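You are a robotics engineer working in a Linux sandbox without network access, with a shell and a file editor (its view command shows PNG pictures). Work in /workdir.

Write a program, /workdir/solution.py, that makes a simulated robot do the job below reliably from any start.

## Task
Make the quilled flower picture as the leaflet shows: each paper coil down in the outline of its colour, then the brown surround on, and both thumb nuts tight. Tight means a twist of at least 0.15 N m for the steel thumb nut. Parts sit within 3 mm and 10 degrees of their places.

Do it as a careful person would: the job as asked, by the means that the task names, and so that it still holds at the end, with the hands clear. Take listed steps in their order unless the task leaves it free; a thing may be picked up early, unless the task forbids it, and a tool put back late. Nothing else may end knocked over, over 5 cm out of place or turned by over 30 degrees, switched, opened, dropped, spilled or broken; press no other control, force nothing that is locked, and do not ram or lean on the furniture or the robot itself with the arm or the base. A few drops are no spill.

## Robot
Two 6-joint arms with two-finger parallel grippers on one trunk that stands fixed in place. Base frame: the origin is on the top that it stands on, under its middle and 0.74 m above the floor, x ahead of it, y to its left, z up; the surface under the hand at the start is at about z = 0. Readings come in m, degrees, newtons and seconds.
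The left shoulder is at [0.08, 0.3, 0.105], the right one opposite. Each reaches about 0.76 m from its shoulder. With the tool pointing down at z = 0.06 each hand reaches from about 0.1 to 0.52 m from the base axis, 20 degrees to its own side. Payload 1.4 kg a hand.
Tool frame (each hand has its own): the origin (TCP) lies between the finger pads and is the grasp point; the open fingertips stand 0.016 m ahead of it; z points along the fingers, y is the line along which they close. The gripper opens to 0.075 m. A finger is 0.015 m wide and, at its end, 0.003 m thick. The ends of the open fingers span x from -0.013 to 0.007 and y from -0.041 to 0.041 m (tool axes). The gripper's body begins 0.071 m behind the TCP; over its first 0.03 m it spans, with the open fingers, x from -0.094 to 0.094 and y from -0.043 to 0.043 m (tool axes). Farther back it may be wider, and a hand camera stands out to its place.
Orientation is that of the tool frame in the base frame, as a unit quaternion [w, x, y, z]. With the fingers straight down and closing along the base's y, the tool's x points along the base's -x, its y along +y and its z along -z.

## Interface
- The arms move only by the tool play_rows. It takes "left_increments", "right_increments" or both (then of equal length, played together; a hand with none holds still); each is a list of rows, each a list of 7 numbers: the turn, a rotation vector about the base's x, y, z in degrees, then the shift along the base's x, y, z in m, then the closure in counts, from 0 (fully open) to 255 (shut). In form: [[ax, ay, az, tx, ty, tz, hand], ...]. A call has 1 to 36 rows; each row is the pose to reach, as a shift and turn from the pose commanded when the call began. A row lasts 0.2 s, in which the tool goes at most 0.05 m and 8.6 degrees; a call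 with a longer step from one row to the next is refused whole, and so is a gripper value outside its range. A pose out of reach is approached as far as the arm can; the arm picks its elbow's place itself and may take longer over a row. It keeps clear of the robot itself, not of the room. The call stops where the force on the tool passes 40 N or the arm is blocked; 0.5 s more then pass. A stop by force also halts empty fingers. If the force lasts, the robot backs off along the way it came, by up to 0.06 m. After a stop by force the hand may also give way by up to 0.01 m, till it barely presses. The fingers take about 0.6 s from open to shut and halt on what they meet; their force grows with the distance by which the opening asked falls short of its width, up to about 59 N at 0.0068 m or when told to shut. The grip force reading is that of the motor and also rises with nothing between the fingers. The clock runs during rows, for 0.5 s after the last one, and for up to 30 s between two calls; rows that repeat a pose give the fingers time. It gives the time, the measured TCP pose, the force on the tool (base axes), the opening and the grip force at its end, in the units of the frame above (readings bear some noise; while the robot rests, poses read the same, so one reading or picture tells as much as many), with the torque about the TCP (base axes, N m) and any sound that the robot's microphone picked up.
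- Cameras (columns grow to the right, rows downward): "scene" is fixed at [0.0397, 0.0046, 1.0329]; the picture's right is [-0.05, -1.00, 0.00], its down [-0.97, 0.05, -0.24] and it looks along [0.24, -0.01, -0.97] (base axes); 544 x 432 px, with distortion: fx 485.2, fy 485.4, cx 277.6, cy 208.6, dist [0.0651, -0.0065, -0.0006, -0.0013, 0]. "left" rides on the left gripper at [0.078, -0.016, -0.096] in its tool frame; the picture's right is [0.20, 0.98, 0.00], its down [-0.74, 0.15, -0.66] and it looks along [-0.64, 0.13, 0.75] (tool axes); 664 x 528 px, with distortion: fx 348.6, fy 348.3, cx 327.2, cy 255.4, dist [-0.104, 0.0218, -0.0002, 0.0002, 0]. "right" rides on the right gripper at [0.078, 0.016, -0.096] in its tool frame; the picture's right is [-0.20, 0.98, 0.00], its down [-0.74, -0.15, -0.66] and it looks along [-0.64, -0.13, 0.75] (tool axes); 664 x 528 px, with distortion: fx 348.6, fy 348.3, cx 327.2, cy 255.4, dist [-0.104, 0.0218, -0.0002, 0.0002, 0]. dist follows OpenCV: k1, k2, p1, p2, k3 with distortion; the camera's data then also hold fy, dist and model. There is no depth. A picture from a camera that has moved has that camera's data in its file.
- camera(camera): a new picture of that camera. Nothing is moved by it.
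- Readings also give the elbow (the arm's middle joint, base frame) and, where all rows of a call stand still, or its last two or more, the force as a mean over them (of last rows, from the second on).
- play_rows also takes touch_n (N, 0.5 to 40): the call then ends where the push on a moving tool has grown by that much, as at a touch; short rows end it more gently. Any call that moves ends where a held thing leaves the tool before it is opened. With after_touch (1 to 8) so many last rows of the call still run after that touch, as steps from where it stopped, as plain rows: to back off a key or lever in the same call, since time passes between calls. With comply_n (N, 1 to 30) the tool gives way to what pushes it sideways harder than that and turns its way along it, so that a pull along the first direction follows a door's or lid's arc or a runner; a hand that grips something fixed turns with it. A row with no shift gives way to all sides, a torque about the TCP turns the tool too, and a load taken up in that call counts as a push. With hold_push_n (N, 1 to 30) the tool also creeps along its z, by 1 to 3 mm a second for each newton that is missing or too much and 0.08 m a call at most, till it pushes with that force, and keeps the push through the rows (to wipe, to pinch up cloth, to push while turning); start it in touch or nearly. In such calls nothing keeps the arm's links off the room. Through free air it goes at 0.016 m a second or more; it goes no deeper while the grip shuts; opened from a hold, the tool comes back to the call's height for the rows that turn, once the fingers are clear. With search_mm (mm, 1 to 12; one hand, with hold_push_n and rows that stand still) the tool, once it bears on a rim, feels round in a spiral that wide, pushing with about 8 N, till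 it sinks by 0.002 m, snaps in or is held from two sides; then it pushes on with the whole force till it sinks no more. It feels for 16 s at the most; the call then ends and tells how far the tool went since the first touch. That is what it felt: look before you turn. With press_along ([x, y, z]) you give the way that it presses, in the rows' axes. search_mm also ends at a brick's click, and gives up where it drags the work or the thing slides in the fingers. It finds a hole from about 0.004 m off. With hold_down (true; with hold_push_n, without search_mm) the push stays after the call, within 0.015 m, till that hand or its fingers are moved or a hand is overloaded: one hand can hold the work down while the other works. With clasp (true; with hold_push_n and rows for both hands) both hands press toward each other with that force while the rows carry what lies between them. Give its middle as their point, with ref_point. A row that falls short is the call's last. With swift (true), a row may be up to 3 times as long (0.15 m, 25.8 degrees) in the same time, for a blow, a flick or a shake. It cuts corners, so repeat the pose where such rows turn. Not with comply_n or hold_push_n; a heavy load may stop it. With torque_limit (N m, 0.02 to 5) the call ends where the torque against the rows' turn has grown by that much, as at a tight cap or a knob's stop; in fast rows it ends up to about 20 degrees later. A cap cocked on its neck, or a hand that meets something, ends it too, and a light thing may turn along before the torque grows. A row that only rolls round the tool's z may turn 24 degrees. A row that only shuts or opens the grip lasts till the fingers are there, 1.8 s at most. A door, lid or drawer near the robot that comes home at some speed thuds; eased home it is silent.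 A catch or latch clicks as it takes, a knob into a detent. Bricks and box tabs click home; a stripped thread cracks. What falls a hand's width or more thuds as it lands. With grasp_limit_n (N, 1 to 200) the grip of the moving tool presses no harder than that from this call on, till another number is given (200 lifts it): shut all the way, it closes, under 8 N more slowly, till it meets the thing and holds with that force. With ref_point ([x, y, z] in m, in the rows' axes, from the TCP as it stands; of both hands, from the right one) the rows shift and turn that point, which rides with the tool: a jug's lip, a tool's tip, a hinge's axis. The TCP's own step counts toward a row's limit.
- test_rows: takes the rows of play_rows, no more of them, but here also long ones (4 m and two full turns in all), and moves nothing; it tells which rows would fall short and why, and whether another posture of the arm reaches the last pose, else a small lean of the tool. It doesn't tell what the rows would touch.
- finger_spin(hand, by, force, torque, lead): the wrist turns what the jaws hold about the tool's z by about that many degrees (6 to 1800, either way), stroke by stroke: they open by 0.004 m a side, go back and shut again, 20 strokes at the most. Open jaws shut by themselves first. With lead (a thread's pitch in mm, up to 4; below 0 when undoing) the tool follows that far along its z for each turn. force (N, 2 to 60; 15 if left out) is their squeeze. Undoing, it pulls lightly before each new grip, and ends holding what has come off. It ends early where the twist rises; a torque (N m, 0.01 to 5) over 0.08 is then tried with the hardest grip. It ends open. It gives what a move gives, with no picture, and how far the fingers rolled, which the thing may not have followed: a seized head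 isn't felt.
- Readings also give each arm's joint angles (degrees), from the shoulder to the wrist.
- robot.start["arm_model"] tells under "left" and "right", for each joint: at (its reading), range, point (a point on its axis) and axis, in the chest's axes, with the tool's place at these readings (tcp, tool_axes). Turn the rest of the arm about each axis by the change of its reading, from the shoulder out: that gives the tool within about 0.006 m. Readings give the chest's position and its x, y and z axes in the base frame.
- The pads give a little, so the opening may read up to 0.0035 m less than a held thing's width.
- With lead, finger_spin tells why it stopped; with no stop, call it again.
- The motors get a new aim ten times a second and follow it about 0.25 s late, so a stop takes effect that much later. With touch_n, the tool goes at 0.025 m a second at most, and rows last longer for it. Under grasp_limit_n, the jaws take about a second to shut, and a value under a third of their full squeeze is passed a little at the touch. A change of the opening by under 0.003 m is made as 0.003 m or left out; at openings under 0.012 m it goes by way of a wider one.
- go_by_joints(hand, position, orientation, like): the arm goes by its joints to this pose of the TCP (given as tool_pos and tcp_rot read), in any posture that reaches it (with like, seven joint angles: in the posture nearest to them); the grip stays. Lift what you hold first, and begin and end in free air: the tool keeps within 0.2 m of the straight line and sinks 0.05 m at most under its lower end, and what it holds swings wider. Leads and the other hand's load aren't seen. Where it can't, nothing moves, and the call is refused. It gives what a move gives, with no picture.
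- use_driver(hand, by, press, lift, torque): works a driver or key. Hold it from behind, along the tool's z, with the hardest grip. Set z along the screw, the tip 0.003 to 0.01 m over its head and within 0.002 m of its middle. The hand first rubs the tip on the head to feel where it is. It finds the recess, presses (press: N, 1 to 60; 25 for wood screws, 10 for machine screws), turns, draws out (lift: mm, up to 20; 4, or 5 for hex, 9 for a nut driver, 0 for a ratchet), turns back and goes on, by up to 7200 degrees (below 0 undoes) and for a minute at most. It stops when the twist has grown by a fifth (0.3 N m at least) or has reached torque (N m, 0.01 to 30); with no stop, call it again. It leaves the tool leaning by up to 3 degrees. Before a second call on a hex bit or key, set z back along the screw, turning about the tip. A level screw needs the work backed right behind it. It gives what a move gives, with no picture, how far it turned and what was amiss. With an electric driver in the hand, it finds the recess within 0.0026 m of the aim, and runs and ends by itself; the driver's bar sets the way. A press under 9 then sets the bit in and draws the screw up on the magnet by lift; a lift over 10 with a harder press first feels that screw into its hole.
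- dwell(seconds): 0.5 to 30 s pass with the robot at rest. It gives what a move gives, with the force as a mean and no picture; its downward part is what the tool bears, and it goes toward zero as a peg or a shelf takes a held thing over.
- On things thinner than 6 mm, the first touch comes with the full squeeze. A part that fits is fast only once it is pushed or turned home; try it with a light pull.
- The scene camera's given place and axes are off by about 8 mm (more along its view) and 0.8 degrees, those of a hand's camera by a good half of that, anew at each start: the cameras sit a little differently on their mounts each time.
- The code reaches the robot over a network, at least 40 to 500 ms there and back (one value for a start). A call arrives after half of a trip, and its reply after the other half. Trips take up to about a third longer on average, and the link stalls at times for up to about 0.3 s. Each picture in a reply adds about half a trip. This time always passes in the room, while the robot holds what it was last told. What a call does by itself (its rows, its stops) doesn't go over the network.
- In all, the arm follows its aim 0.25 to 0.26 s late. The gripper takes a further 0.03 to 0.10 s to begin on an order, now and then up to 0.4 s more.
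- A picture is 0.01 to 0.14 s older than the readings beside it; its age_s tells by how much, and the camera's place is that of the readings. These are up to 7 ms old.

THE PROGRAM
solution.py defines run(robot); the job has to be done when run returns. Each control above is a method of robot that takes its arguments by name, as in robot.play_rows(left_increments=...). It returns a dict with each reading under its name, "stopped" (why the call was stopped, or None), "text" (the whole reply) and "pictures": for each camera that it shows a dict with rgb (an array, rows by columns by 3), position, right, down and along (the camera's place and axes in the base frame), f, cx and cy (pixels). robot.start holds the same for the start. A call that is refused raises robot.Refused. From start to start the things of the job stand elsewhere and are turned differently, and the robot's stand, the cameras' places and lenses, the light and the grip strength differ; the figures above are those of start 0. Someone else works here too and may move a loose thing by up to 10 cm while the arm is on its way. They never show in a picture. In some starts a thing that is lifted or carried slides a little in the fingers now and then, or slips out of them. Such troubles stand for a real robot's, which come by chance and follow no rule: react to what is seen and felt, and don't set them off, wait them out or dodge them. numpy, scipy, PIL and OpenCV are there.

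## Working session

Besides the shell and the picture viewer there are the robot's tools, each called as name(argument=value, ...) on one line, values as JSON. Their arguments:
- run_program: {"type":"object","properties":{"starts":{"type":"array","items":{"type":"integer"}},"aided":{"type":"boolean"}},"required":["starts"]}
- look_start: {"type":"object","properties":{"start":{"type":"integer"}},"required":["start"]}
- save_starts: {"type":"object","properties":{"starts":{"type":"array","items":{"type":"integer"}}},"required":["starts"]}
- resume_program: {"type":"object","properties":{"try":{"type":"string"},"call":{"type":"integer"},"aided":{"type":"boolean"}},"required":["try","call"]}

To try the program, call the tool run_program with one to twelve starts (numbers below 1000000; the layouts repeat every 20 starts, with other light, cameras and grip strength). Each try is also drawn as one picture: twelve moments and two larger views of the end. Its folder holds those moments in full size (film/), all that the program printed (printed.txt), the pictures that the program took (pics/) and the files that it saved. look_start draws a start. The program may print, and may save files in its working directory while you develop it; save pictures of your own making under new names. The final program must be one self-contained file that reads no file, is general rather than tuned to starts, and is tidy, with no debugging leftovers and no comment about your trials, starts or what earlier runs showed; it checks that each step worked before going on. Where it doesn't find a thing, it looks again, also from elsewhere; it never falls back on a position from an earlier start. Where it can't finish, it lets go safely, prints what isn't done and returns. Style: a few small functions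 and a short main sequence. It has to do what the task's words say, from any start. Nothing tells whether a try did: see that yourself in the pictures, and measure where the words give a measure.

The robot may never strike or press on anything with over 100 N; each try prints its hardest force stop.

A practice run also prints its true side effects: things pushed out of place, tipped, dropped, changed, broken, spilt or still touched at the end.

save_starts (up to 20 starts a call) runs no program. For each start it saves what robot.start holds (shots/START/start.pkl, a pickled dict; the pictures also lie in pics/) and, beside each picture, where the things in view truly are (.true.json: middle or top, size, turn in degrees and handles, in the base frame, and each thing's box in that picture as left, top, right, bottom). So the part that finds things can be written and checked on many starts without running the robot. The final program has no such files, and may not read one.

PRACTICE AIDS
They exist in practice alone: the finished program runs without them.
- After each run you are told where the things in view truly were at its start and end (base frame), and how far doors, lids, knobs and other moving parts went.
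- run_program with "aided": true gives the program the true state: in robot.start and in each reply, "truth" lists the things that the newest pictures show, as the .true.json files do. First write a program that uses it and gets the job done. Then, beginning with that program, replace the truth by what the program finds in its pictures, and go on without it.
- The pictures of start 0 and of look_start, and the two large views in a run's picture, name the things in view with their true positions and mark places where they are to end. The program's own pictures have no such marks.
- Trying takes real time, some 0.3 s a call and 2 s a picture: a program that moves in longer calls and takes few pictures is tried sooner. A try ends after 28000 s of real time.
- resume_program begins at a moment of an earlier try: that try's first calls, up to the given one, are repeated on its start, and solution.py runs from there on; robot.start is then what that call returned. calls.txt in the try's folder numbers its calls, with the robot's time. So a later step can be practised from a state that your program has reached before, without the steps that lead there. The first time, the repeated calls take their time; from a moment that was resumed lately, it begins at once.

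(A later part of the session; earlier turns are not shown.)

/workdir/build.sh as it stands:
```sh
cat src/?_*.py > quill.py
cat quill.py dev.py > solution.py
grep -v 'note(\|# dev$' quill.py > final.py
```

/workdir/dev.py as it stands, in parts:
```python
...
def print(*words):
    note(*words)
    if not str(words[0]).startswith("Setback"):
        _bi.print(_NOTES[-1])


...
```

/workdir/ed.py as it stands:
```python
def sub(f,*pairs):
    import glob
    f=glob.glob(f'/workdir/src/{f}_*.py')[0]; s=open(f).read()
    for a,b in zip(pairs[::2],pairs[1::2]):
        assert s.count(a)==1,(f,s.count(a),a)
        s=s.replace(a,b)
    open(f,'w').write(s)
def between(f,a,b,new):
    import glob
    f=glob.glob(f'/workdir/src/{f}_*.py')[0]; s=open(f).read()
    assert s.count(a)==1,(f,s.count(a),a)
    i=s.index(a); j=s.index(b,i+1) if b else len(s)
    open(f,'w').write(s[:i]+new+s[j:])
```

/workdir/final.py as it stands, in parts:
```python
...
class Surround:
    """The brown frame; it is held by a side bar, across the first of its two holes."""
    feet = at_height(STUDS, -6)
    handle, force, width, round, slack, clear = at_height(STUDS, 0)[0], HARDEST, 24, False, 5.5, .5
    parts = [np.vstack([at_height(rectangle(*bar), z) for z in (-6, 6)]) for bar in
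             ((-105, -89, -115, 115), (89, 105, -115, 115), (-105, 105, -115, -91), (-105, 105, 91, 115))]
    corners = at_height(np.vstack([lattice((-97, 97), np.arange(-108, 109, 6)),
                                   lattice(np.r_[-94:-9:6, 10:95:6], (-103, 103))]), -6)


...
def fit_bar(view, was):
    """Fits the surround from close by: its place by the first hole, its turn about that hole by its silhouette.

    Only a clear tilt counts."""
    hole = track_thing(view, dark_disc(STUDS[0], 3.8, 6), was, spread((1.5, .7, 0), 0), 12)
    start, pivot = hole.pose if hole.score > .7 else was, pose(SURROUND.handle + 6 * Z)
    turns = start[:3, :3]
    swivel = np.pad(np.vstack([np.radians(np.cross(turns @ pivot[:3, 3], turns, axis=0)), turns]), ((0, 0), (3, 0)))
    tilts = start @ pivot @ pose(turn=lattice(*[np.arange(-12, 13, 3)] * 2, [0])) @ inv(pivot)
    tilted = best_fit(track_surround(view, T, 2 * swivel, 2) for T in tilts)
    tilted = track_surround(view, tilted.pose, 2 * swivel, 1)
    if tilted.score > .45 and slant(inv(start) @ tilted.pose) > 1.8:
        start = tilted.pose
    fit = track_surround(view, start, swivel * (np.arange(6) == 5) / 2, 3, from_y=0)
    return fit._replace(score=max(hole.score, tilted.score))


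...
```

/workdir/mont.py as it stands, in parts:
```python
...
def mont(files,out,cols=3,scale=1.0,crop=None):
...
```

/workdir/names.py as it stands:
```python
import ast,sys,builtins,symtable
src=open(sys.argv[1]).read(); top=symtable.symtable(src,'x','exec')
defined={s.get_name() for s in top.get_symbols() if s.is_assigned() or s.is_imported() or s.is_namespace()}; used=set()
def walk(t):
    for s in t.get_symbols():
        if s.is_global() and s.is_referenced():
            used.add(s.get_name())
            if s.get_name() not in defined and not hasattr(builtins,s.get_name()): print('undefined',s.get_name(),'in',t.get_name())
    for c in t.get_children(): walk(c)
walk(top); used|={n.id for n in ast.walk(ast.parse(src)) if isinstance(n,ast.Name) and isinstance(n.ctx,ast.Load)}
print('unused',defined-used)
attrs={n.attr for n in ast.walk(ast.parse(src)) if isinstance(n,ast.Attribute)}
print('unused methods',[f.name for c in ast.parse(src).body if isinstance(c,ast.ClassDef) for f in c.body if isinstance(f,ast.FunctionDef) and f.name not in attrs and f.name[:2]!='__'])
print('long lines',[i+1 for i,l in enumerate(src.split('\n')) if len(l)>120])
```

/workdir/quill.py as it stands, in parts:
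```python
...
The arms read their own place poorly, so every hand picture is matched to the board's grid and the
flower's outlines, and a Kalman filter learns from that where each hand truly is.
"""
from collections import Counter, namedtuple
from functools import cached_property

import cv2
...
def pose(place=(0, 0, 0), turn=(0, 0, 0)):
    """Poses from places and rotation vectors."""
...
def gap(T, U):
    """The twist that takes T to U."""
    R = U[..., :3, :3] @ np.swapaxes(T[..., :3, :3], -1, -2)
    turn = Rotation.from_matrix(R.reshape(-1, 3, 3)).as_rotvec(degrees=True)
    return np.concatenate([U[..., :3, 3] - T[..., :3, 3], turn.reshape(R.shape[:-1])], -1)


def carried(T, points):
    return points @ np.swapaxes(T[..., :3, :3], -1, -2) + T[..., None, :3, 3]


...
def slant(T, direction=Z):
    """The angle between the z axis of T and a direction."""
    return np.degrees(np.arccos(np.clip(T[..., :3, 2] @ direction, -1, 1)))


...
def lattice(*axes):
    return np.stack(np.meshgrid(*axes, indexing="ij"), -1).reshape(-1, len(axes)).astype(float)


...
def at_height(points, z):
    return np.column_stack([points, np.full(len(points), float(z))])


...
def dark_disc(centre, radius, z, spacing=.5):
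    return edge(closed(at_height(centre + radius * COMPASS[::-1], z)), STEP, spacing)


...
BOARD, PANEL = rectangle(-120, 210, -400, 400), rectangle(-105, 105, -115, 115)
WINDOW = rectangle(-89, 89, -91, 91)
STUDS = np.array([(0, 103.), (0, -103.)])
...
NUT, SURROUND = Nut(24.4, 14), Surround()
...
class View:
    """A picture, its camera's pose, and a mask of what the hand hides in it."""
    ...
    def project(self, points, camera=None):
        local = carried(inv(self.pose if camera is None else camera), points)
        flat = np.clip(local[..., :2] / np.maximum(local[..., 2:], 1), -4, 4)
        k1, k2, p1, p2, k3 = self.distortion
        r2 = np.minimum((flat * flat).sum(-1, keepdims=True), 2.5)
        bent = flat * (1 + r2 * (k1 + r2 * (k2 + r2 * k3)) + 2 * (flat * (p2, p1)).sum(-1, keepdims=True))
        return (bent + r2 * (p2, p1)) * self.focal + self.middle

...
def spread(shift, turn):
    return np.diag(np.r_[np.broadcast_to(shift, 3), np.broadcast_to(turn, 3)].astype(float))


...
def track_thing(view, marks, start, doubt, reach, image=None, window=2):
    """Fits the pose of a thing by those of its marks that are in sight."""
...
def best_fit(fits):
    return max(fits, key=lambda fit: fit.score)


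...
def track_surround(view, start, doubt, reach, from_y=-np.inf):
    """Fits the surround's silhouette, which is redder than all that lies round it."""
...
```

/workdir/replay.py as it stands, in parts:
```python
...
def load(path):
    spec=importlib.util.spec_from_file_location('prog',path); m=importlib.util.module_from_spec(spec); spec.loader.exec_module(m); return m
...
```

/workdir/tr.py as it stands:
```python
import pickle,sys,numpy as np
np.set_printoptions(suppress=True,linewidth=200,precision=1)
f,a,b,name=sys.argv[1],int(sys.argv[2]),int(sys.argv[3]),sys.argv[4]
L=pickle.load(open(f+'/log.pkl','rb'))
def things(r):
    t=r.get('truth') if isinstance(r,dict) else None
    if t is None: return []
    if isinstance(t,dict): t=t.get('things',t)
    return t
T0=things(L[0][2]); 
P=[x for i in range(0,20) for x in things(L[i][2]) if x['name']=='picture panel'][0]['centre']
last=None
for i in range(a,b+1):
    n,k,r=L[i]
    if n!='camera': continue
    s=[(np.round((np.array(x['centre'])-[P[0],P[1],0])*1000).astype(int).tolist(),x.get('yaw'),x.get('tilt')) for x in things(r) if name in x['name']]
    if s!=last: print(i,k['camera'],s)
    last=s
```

```bash
cd /workdir && cat > t92.py <<'EOF'
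import pickle,glob,numpy as np,cv2,sys
import quill as q
from quill import *
np.set_printoptions(suppress=True,linewidth=200,precision=2)
def getview(d):
    v=View(dict(d['pic'],rgb=cv2.imread(d['file'])[...,::-1]),d['tint']); v.pose=d['pose']; v.hidden=np.unpackbits(d['hidden'])[:v.grey.size].reshape(v.grey.shape); return v
def draw(v,T,im,c):
    for poly in PANEL,WINDOW:
        for z in 6,-6:
            pts=np.vstack([np.linspace(a,b,40) for a,b in zip(poly,np.roll(poly,-1,0))])
            for p in v.project(carried(T,at_height(pts,z))): 
                if abs(p).max()<3000: cv2.circle(im,tuple(np.round(p).astype(int)),1,c,-1)
if __name__=='__main__':
  ims=[]
  for f in sorted(glob.glob('pk/bar_*')):
    line=''
    for d in pickle.load(open(f,'rb')):
        v=getview(d); was=d['was']
        hole = track_thing(v, dark_disc(STUDS[0], 3.8, 6), was, spread((1.5, .7, 0), 0), 12)
        start, pivot = hole.pose if hole.score > .7 else was, pose(SURROUND.handle + 6 * Z)
        turns = start[:3, :3]
        swivel = np.pad(np.vstack([np.radians(np.cross(turns @ pivot[:3, 3], turns, axis=0)), turns]), ((0, 0), (3, 0)))
        tilts = start @ pivot @ pose(turn=lattice(*[np.arange(-12, 13, 3)] * 2, [0])) @ inv(pivot)
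        fits=[track_surround(v, T, 2 * swivel, 2) for T in tilts]
        b=best_fit(fits); close=[x for x in fits if slant(inv(start)@x.pose)<1.8]
        c=best_fit(close) if close else None
        s=slant(inv(start)@b.pose)
        if s>1.8:
            print(f[7:-4],d['i'],'best %.2f found %.2f tilt'%(b.score,b.found.mean()),gap(start,b.pose)[3:],'close',c and (round(c.score,2),round(c.found.mean(),2)))
            if (f[7:-4],d['i']) in (('026_start240',464),('026_start251',489),('027_start263',415),('027_start263',408)):
                im=cv2.imread(d['file']); draw(v,start,im,(0,255,0)); draw(v,b.pose,im,(255,0,255)); ims.append(im)
  from mont import mont
  mont(ims,'v/a.png',2,1)
EOF
python t92.py
```

```text
021_start201 475 best 0.69 found 0.56 tilt [-1.43  1.61  0.49] close (np.float64(0.54), np.float64(0.31))
021_start201 491 best 0.77 found 0.41 tilt [ 1.2   1.73 -0.68] close (np.float64(0.67), np.float64(0.46))
021_start201 502 best 0.59 found 0.44 tilt [-1.44 -1.28  0.19] close (np.float64(0.58), np.float64(0.45))
021_start201 504 best 0.63 found 0.47 tilt [ 1.53  1.71 -0.01] close None
021_start212 329 best 0.66 found 0.47 tilt [ 1.53  2.73 -0.98] close (np.float64(0.65), np.float64(0.34))
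021_start212 331 best 0.69 found 0.46 tilt [-1.24 13.26  0.46] close (np.float64(0.38), np.float64(0.15))
021_start212 341 best 0.75 found 0.58 tilt [-0.99  5.69 -0.98] close None
021_start212 351 best 0.75 found 0.45 tilt [ 0.17  2.1  -0.31] close (np.float64(0.72), np.float64(0.34))
026_start240 464 best 0.68 found 0.46 tilt [ 4.26 -3.87  1.24] close (np.float64(0.67), np.float64(0.49))
026_start240 466 best 0.68 found 0.73 tilt [-4.33  3.39 -1.08] close (np.float64(0.53), np.float64(0.43))
026_start240 482 best 0.72 found 0.54 tilt [ 4.3  -4.66  1.49] close (np.float64(0.71), np.float64(0.58))
026_start240 484 best 0.70 found 0.74 tilt [-3.7   3.16 -1.25] close (np.float64(0.47), np.float64(0.48))
026_start251 489 best 0.69 found 0.52 tilt [ 4.45 -5.02  1.74] close (np.float64(0.69), np.float64(0.62))
026_start251 491 best 0.71 found 0.63 tilt [-3.05  3.5  -0.93] close None
027_start263 397 best 0.93 found 0.80 tilt [ 1.56 -1.08  0.12] close (np.float64(0.91), np.float64(0.87))
027_start263 404 best 0.85 found 0.69 tilt [ 3.65  0.29 -0.11] close (np.float64(0.65), np.float64(0.66))
027_start263 406 best 0.79 found 0.69 tilt [ 3.63 -0.38  1.09] close (np.float64(0.61), np.float64(0.51))
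027_start263 408 best 0.78 found 0.81 tilt [ 2.28 -0.08 -0.22] close None
027_start263 410 best 0.77 found 0.82 tilt [1.76 0.44 0.12] close (np.float64(0.76), np.float64(0.81))
027_start263 412 best 0.78 found 0.79 tilt [2.53 1.01 0.02] close (np.float64(0.6), np.float64(0.66))
027_start263 415 best 0.70 found 0.83 tilt [ 5.78 -0.62  0.03] close (np.float64(0.67), np.float64(0.76))
027_start263 417 best 0.69 found 0.74 tilt [ 0.73 -3.93  0.61] close (np.float64(0.65), np.float64(0.84))
027_start263 421 best 0.67 found 0.87 tilt [-3.05 -0.12 -0.36] close (np.float64(0.67), np.float64(0.85))
027_start263 423 best 0.68 found 0.67 tilt [ 8.77 -2.22  0.95] close (np.float64(0.6), np.float64(0.59))
027_start263 426 best 0.70 found 0.87 tilt [ 5.01  0.98 -0.06] close (np.float64(0.52), np.float64(0.42))
```

View /workdir/v/a.png

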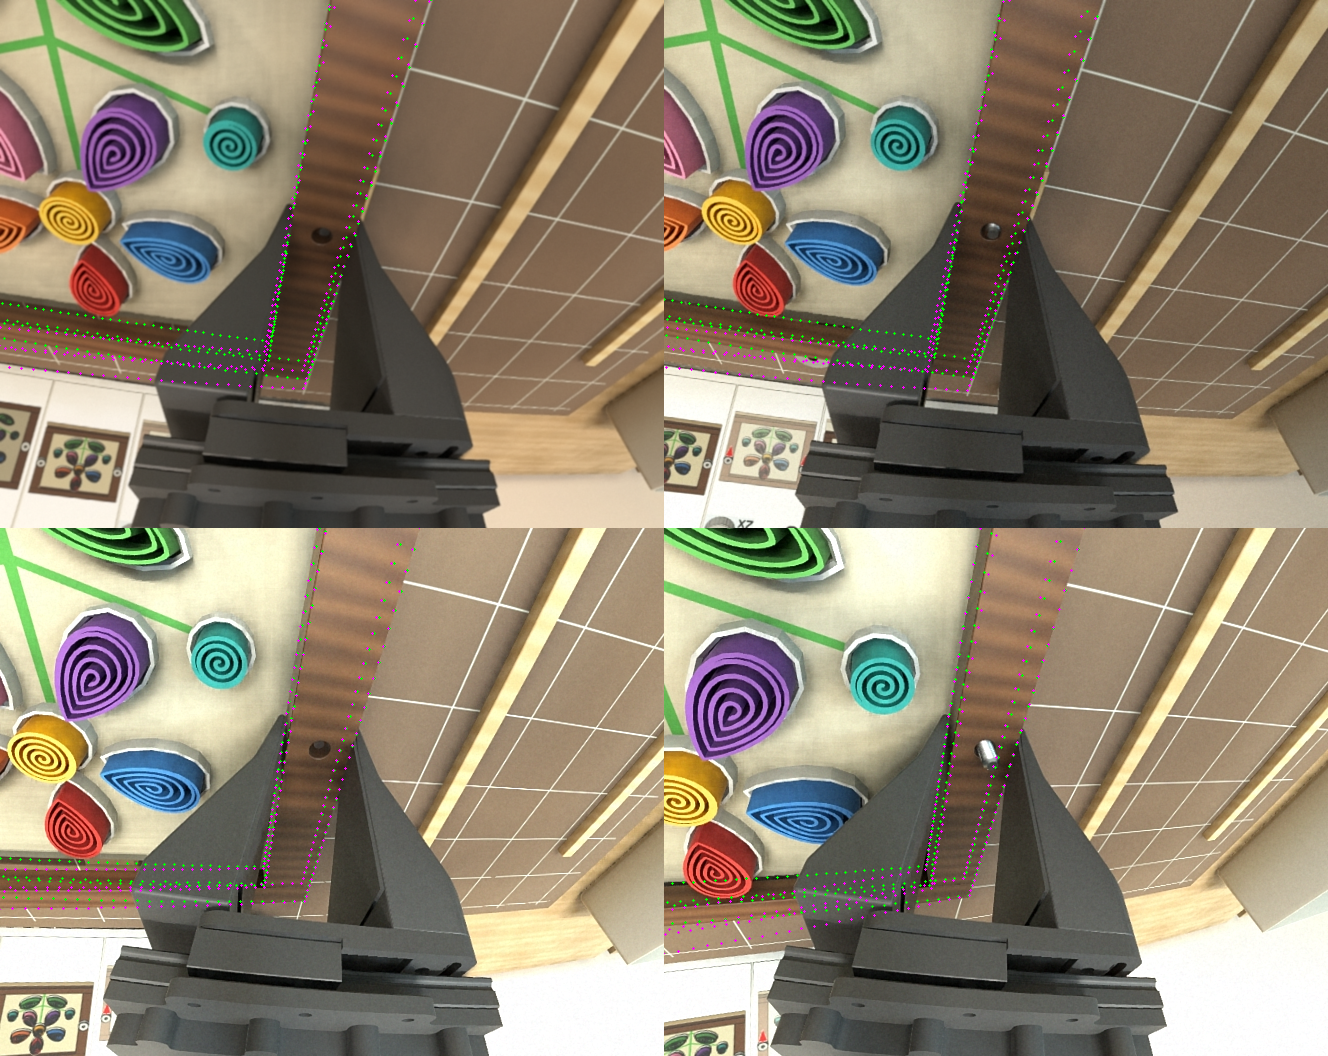

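```bash
cd /workdir && python - <<'EOF'
from ed import *
sub('d','''    tilted = best_fit(track_surround(view, T, 2 * swivel, 2) for T in tilts)
''','''    tilted = max((track_surround(view, T, 2 * swivel, 2) for T in tilts),
                 key=lambda fit: fit.score - .05 * (slant(inv(start) @ fit.pose) > 2.5))
''')
sub('a','HARDEST, 24, False, 5.5, .5','HARDEST, 24, False, 3.8, .5')
EOF
sh build.sh; python names.py final.py; cat exp3.py mk2.py; sed -n 60,130p dev.py; ls runs/021_start200/ckpt* | tr '\n' ' '; python tr.py runs/021_start200 400 460 "bud coil" | cut -c1-150
```

```text
unused set()
unused methods []
long lines []
def resume(bench):
    bench.map_fixtures(-250, 250)
    place = [p for p in FLOWER if p not in bench.placed][0]
    print("fill", place.colour, persist(bench, fill, place, tries=4))
    persist(bench, withdraw)
# mk2.py exp.py folder:call ...
import sys,pickle,os
os.system('sh build.sh')
S={}
for a in sys.argv[2:]:
    f,c=a.split(':'); f='runs/'+f; r=pickle.load(open(f+'/log.pkl','rb'))[int(c)][2]
    key=tuple(list(r['pictures'].values())[0]['position']) if r.get('pictures') else (r['time'],0,0)
    S[key]=open(f'{f}/ckpt_{c}.txt').read()
open('solution.py','a').write(open(sys.argv[1]).read()+f'''
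STATES = {S!r}
_run2 = run
def run(robot):
    global STATE
    r = robot.start
    key = tuple(list(r['pictures'].values())[0]['position']) if r.get('pictures') else (r['time'],0,0)
    STATE = STATES[min(STATES, key=lambda k: norm(np.array(k) - key))]
    _run2(robot)
''')

def _live(o, robot):
    if isinstance(o, tuple) and len(o) == 2 and isinstance(o[0], str) and o[0] == "#":
        return (FLOWER + NUTS)[o[1]]
    if isinstance(o, dict):
        return {_live(k, robot): _live(v, robot) for k, v in o.items()}
    if isinstance(o, set):
        return {_live(k, robot) for k in o}
    if isinstance(o, tuple) and len(o) == 3 and isinstance(o[0], str) and o[0] == "@":
        x = object.__new__(globals()[o[1]])
        vars(x).update({k: _live(v, robot) for k, v in o[2].items()}, robot=robot, reply=robot.start)
        if o[1] == "Thing":
            x.shape = SHAPES[x.colour]
        return x
    return [_live(v, robot) for v in o] if isinstance(o, list) else o


def checkpoint(bench):
    if type(_P._r).__name__ != "Replay":
        open(f"ckpt_{len(_P.log) - 1}.txt", "w").write(_b64.b64encode(_zlib.compress(_pickle.dumps(_plain(bench)))).decode())


def restored(robot):
    return _live(_pickle.loads(_zlib.decompress(_b64.b64decode(STATE))), robot)


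def _checked(f):
    def g(bench, *a):
        checkpoint(bench)
        return f(bench, *a)
    return g


bring, lay_surround, tighten = _checked(bring), _checked(lay_surround), _checked(tighten)


def run(robot):
    global _P
    np.set_printoptions(suppress=True, linewidth=200)
    _P = _Proxy(robot)
    t0 = _time.process_time()
    try:
        _run(_P) if STATE is None else resume(restored(_P))
    except Exception:
        _bi.print(_tb.format_exc())
    finally:
        print("cpu", round(_time.process_time() - t0), "robot time", [r["time"] for _, _, r in _P.log if isinstance(r, dict) and "time" in r][-1])
        if type(robot).__name__ != "Replay":
            _pickle.dump(_P.log, open("log.pkl", "wb"))
            open("notes.txt", "w").write("\n".join(_NOTES) + "\n")
runs/021_start200/ckpt_1056.txt runs/021_start200/ckpt_1106.txt runs/021_start200/ckpt_115.txt runs/021_start200/ckpt_1156.txt runs/021_start200/ckpt_1250.txt runs/021_start200/ckpt_1299.txt runs/021_start200/ckpt_1348.txt runs/021_start200/ckpt_1397.txt runs/021_start200/ckpt_1446.txt runs/021_start200/ckpt_1495.txt runs/021_start200/ckpt_1562.txt runs/021_start200/ckpt_158.txt runs/021_start200/ckpt_1611.txt runs/021_start200/ckpt_1660.txt runs/021_start200/ckpt_201.txt runs/021_start200/ckpt_22.txt runs/021_start200/ckpt_261.txt runs/021_start200/ckpt_285.txt runs/021_start200/ckpt_315.txt runs/021_start200/ckpt_343.txt runs/021_start200/ckpt_378.txt runs/021_start200/ckpt_398.txt runs/021_start200/ckpt_422.txt runs/021_start200/ckpt_431.txt runs/021_start200/ckpt_46.txt runs/021_start200/ckpt_480.txt runs/021_start200/ckpt_547.txt runs/021_start200/ckpt_596.txt runs/021_start200/ckpt_645.txt runs/021_start200/ckpt_73.txt runs/021_start200/ckpt_738.txt runs/021_start200/ckpt_788.txt runs/021_start200/ckpt_838.txt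 runs/021_start200/ckpt_888.txt runs/021_start200/ckpt_938.txt runs/021_start200/ckpt_988.txt 401 left [([-25, 64, 40], 9.0, 49), ([-24, -66, 37], 42.0, 0)]
412 left [([-25, 65, 40], -5.0, 64), ([-24, -67, 37], 42.0, 0)]
418 left [([-292, 63, 9], 12.0, 90), ([-24, -67, 37], 42.0, 0)]
```

```bash
cd /workdir && python mk2.py exp3.py 021_start200:422 021_start204:270
```

```text
(no output)
```

resume_program(try="021_start200", call=422, aided=true)

```text
start 200: the program ran to its end; ended at 1035 s after 80 calls; force stops 0; side effects: none; picture: runs/028_start200/film.png
truly, at the start (base frame, m): centre coil middle [0.316, -0.114, 0.025], turned -16.0 degrees; petal coil middle [0.227, -0.306, 0.025], turned 160.0 degrees; petal coil middle [0.335, -0.174, 0.025], turned -49.0 degrees; petal coil middle [0.198, -0.111, 0.011], turned 79.0 degrees; petal coil middle [0.398, -0.178, 0.025], turned -9.0 degrees; petal coil middle [0.335, -0.306, 0.025], turned -89.0 degrees; leaf coil middle [0.362, -0.071, 0.025], turned -71.0 degrees; bud coil middle [0.218, -0.263, 0.025], turned -88.0 degrees; leaf coil middle [0.53, -0.15, 0.025], turned 55.0 degrees; bud coil middle [0.505, -0.013, 0.025], turned 46.0 degrees; picture surround middle [0.335, 0.35, 0.03], turned -90.0 degrees; steel thumb nut middle [0.537, 0.13, 0.023], turned 1.0 degrees; steel thumb nut middle [0.507, 0.261, 0.023], turned -9.0 degrees; quilling board middle [0.38, 0.085, 0.013], turned -90.0 degrees; picture panel middle [0.335, 0.085, 0.034], turned -90.0 degrees; quilling leaflet middle [0.669, 0.108, 0.133], turned -91.0 degrees
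truly, at the end (base frame, m): centre coil middle [0.354, 0.085, 0.037], turned 97.0 degrees; petal coil middle [0.397, 0.085, 0.037], turned 0.0 degrees; petal coil middle [0.368, 0.045, 0.037], turned -71.0 degrees; petal coil middle [0.321, 0.061, 0.037], turned -144.0 degrees; petal coil middle [0.321, 0.109, 0.037], turned 144.0 degrees; petal coil middle [0.367, 0.123, 0.037], turned 72.0 degrees; leaf coil middle [0.274, 0.054, 0.037], turned -70.0 degrees; bud coil middle [0.31, 0.15, 0.037], turned -1.0 degrees; leaf coil middle [0.274, 0.115, 0.037], turned 70.0 degrees; bud coil middle [0.311, 0.018, 0.037], turned 42.0 degrees; picture surround middle [0.335, 0.35, 0.03], turned -90.0 degrees; steel thumb nut middle [0.537, 0.13, 0.023], turned 1.0 degrees; steel thumb nut middle [0.507, 0.261, 0.023], turned -9.0 degrees; orange t-shirt middle [0.394, 0.657, 0.038], its own corners (two of the hem, then the upper outer ends) [[0.35, 0.672, 0.005], [0.405, 0.675, 0.005], [0.493, 0.676, 0.005], [0.349, 0.605, 0.005]], the middle of its top edge [0.424, 0.655, 0.061], 19% lying open; grey shirt tray middle [0.4, 0.665, 0.043], turned -90.0 degrees
[43] Setback: the left arm stopped: out of reach
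[79] fill teal True
[80] cpu 17 robot time 1035.2
```

resume_program(try="021_start204", call=270, aided=true)

```text
start 204: the program ran to its end; ended at 529 s after 32 calls; force stops 0; side effects: none; picture: runs/029_start204/film.png
truly, at the start (base frame, m): centre coil middle [0.178, -0.007, 0.009], turned 70.0 degrees; petal coil middle [0.225, -0.348, 0.025], turned -6.0 degrees; petal coil middle [0.496, -0.216, 0.025], turned -153.0 degrees; petal coil middle [0.192, -0.136, 0.009], turned -71.0 degrees; petal coil middle [0.345, -0.218, 0.025], turned -147.0 degrees; petal coil middle [0.358, -0.349, 0.025], turned 78.0 degrees; leaf coil middle [0.414, -0.167, 0.025], turned 47.0 degrees; bud coil middle [0.183, -0.25, 0.009], turned -106.0 degrees; leaf coil middle [0.501, -0.347, 0.025], turned -50.0 degrees; bud coil middle [0.513, -0.011, 0.025], turned 120.0 degrees; picture surround middle [0.335, 0.3, 0.03], turned -90.0 degrees; steel thumb nut middle [0.515, -0.09, 0.023], turned 2.0 degrees; steel thumb nut middle [0.473, 0.141, 0.023], turned 71.0 degrees; quilling board middle [0.38, 0.035, 0.013], turned -90.0 degrees; picture panel middle [0.335, 0.035, 0.034], turned -90.0 degrees; orange t-shirt middle [0.394, 0.607, 0.038], its own corners (two of the hem, then the upper outer ends) [[0.35, 0.622, 0.005], [0.405, 0.625, 0.005], [0.493, 0.626, 0.005], [0.349, 0.555, 0.005]], the middle of its top edge [0.424, 0.605, 0.061], 19% lying open
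truly, at the end (base frame, m): centre coil middle [0.355, 0.035, 0.037], turned 148.0 degrees; petal coil middle [0.396, 0.035, 0.037], turned 0.0 degrees; petal coil middle [0.368, -0.005, 0.037], turned -71.0 degrees; petal coil middle [0.322, 0.01, 0.037], turned -144.0 degrees; petal coil middle [0.321, 0.059, 0.037], turned 144.0 degrees; petal coil middle [0.367, 0.074, 0.037], turned 72.0 degrees; leaf coil middle [0.274, 0.004, 0.037], turned 110.0 degrees; bud coil middle [0.183, -0.25, 0.009], turned -106.0 degrees; leaf coil middle [0.274, 0.065, 0.037], turned 70.0 degrees; bud coil middle [0.311, -0.031, 0.037], turned 87.0 degrees; picture surround middle [0.335, 0.3, 0.03], turned -90.0 degrees; steel thumb nut middle [0.515, -0.09, 0.023], turned 2.0 degrees; steel thumb nut middle [0.473, 0.141, 0.023], turned 71.0 degrees; orange t-shirt middle [0.394, 0.607, 0.038], its own corners (two of the hem, then the upper outer ends) [[0.35, 0.622, 0.005], [0.405, 0.625, 0.005], [0.493, 0.626, 0.005], [0.349, 0.555, 0.005]], the middle of its top edge [0.424, 0.605, 0.061], 19% lying open; grey shirt tray middle [0.4, 0.615, 0.043], turned -90.0 degrees
[30] fill teal True
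[32] cpu 5 robot time 529.0
```

```bash
cd /workdir && python - <<'EOF'
from ed import *
sub('a','''flower's outlines, and a Kalman filter learns from that where each hand truly is.
"""''','''flower's outlines, and a Kalman filter learns from that where each hand truly is.

The main sequence is make_picture, at the end. Each step looks at its result, and a step that has
not worked is done again from what is seen then.
"""''')
EOF
sh build.sh && python names.py final.py && cp final.py solution.py && python -m pyflakes solution.py 2>&1 | head; python -c "import solution; print('ok')"; grep -n -i "note\|truth\|open(\|pickle\|debug\|trial\|start [0-9]\|#" solution.py | grep -v -- "-----" | cut -c1-150; diff <(grep -c '' quill.py) <(grep -c '' solution.py); sed -n '/^def in_hand/,/^def lower_into/p' solution.py; cp -r src src_v9; cp solution.py final_v1.py
```

```text
unused set()
unused methods []
long lines []
python3.13: No module named pyflakes
ok
135:    handle = np.zeros(3)    # the point that comes between the jaws
136:    force = 8               # the grip, in N
137:    floor = 9.5             # how far over its underside the fingertips stay
138:    depth = 7               # how far it sinks into its place
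139:    slack = 3.2             # how far it may stay off its aim without having caught on something
140:    clear = .55             # the score with which its face counts as seen
636:    # ---- looking
682:    # ---- moving
703:        """Goes through tool poses in straight legs of at most pace mm a row; an end not reached is noted."""
1145:    # ---- loose things
1497:    """Notes that a thing was let go at a pose and has tipped onto its nearest side."""
1c1
< 1844
---
> 1829
def in_hand(bench, arm, pinned=False):
    """Looks how the load lies between the fingers and tells whether that is as before.

    A picture can't tell its height, which is known only while it is pinned to the ground."""
    thing, was, handle = arm.load, arm.load.held, pose(arm.load.shape.handle)
    thing.pose = arm.tool @ was
    view = bench.look(arm)
    if thing.shape is SURROUND:
        view.pose = arm.mount
        fit = fit_bar(view, was)
    else:
        view.hidden[:] = 0
        fit = (fit_held(view, arm, thing.shape, [arm.tool @ was], (1.5, .7, 0)) if pinned else
               fit_carried(view, arm, thing.shape, arm.tool @ was))
        fit = fit._replace(pose=inv(arm.tool) @ fit.pose)
    if fit.score > .7 * thing.shape.clear:
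        thing.held = fit.pose
    thing.pose = arm.tool @ thing.held
    return fit.score > .6 and near(thing.held @ handle, was @ handle, 2.5, 8)


def carry_to(bench, arm, path, feet):
    """Moves the load through poses on the panel, looks, and gives how far these of its points end off."""
    thing = arm.load

    def due():
        poses = bench.panel @ np.array(path)
        return poses @ about(Z, thing.shape.round * (yaw_of(thing.pose) - yaw_of(poses[-1])))

    arm.follow(due() @ inv(thing.held), 4)
    in_hand(bench, arm)
    off = carried(thing.pose, feet) - carried(due()[-1], feet)
    return off


def lower_into(bench, arm, path, feet):
```

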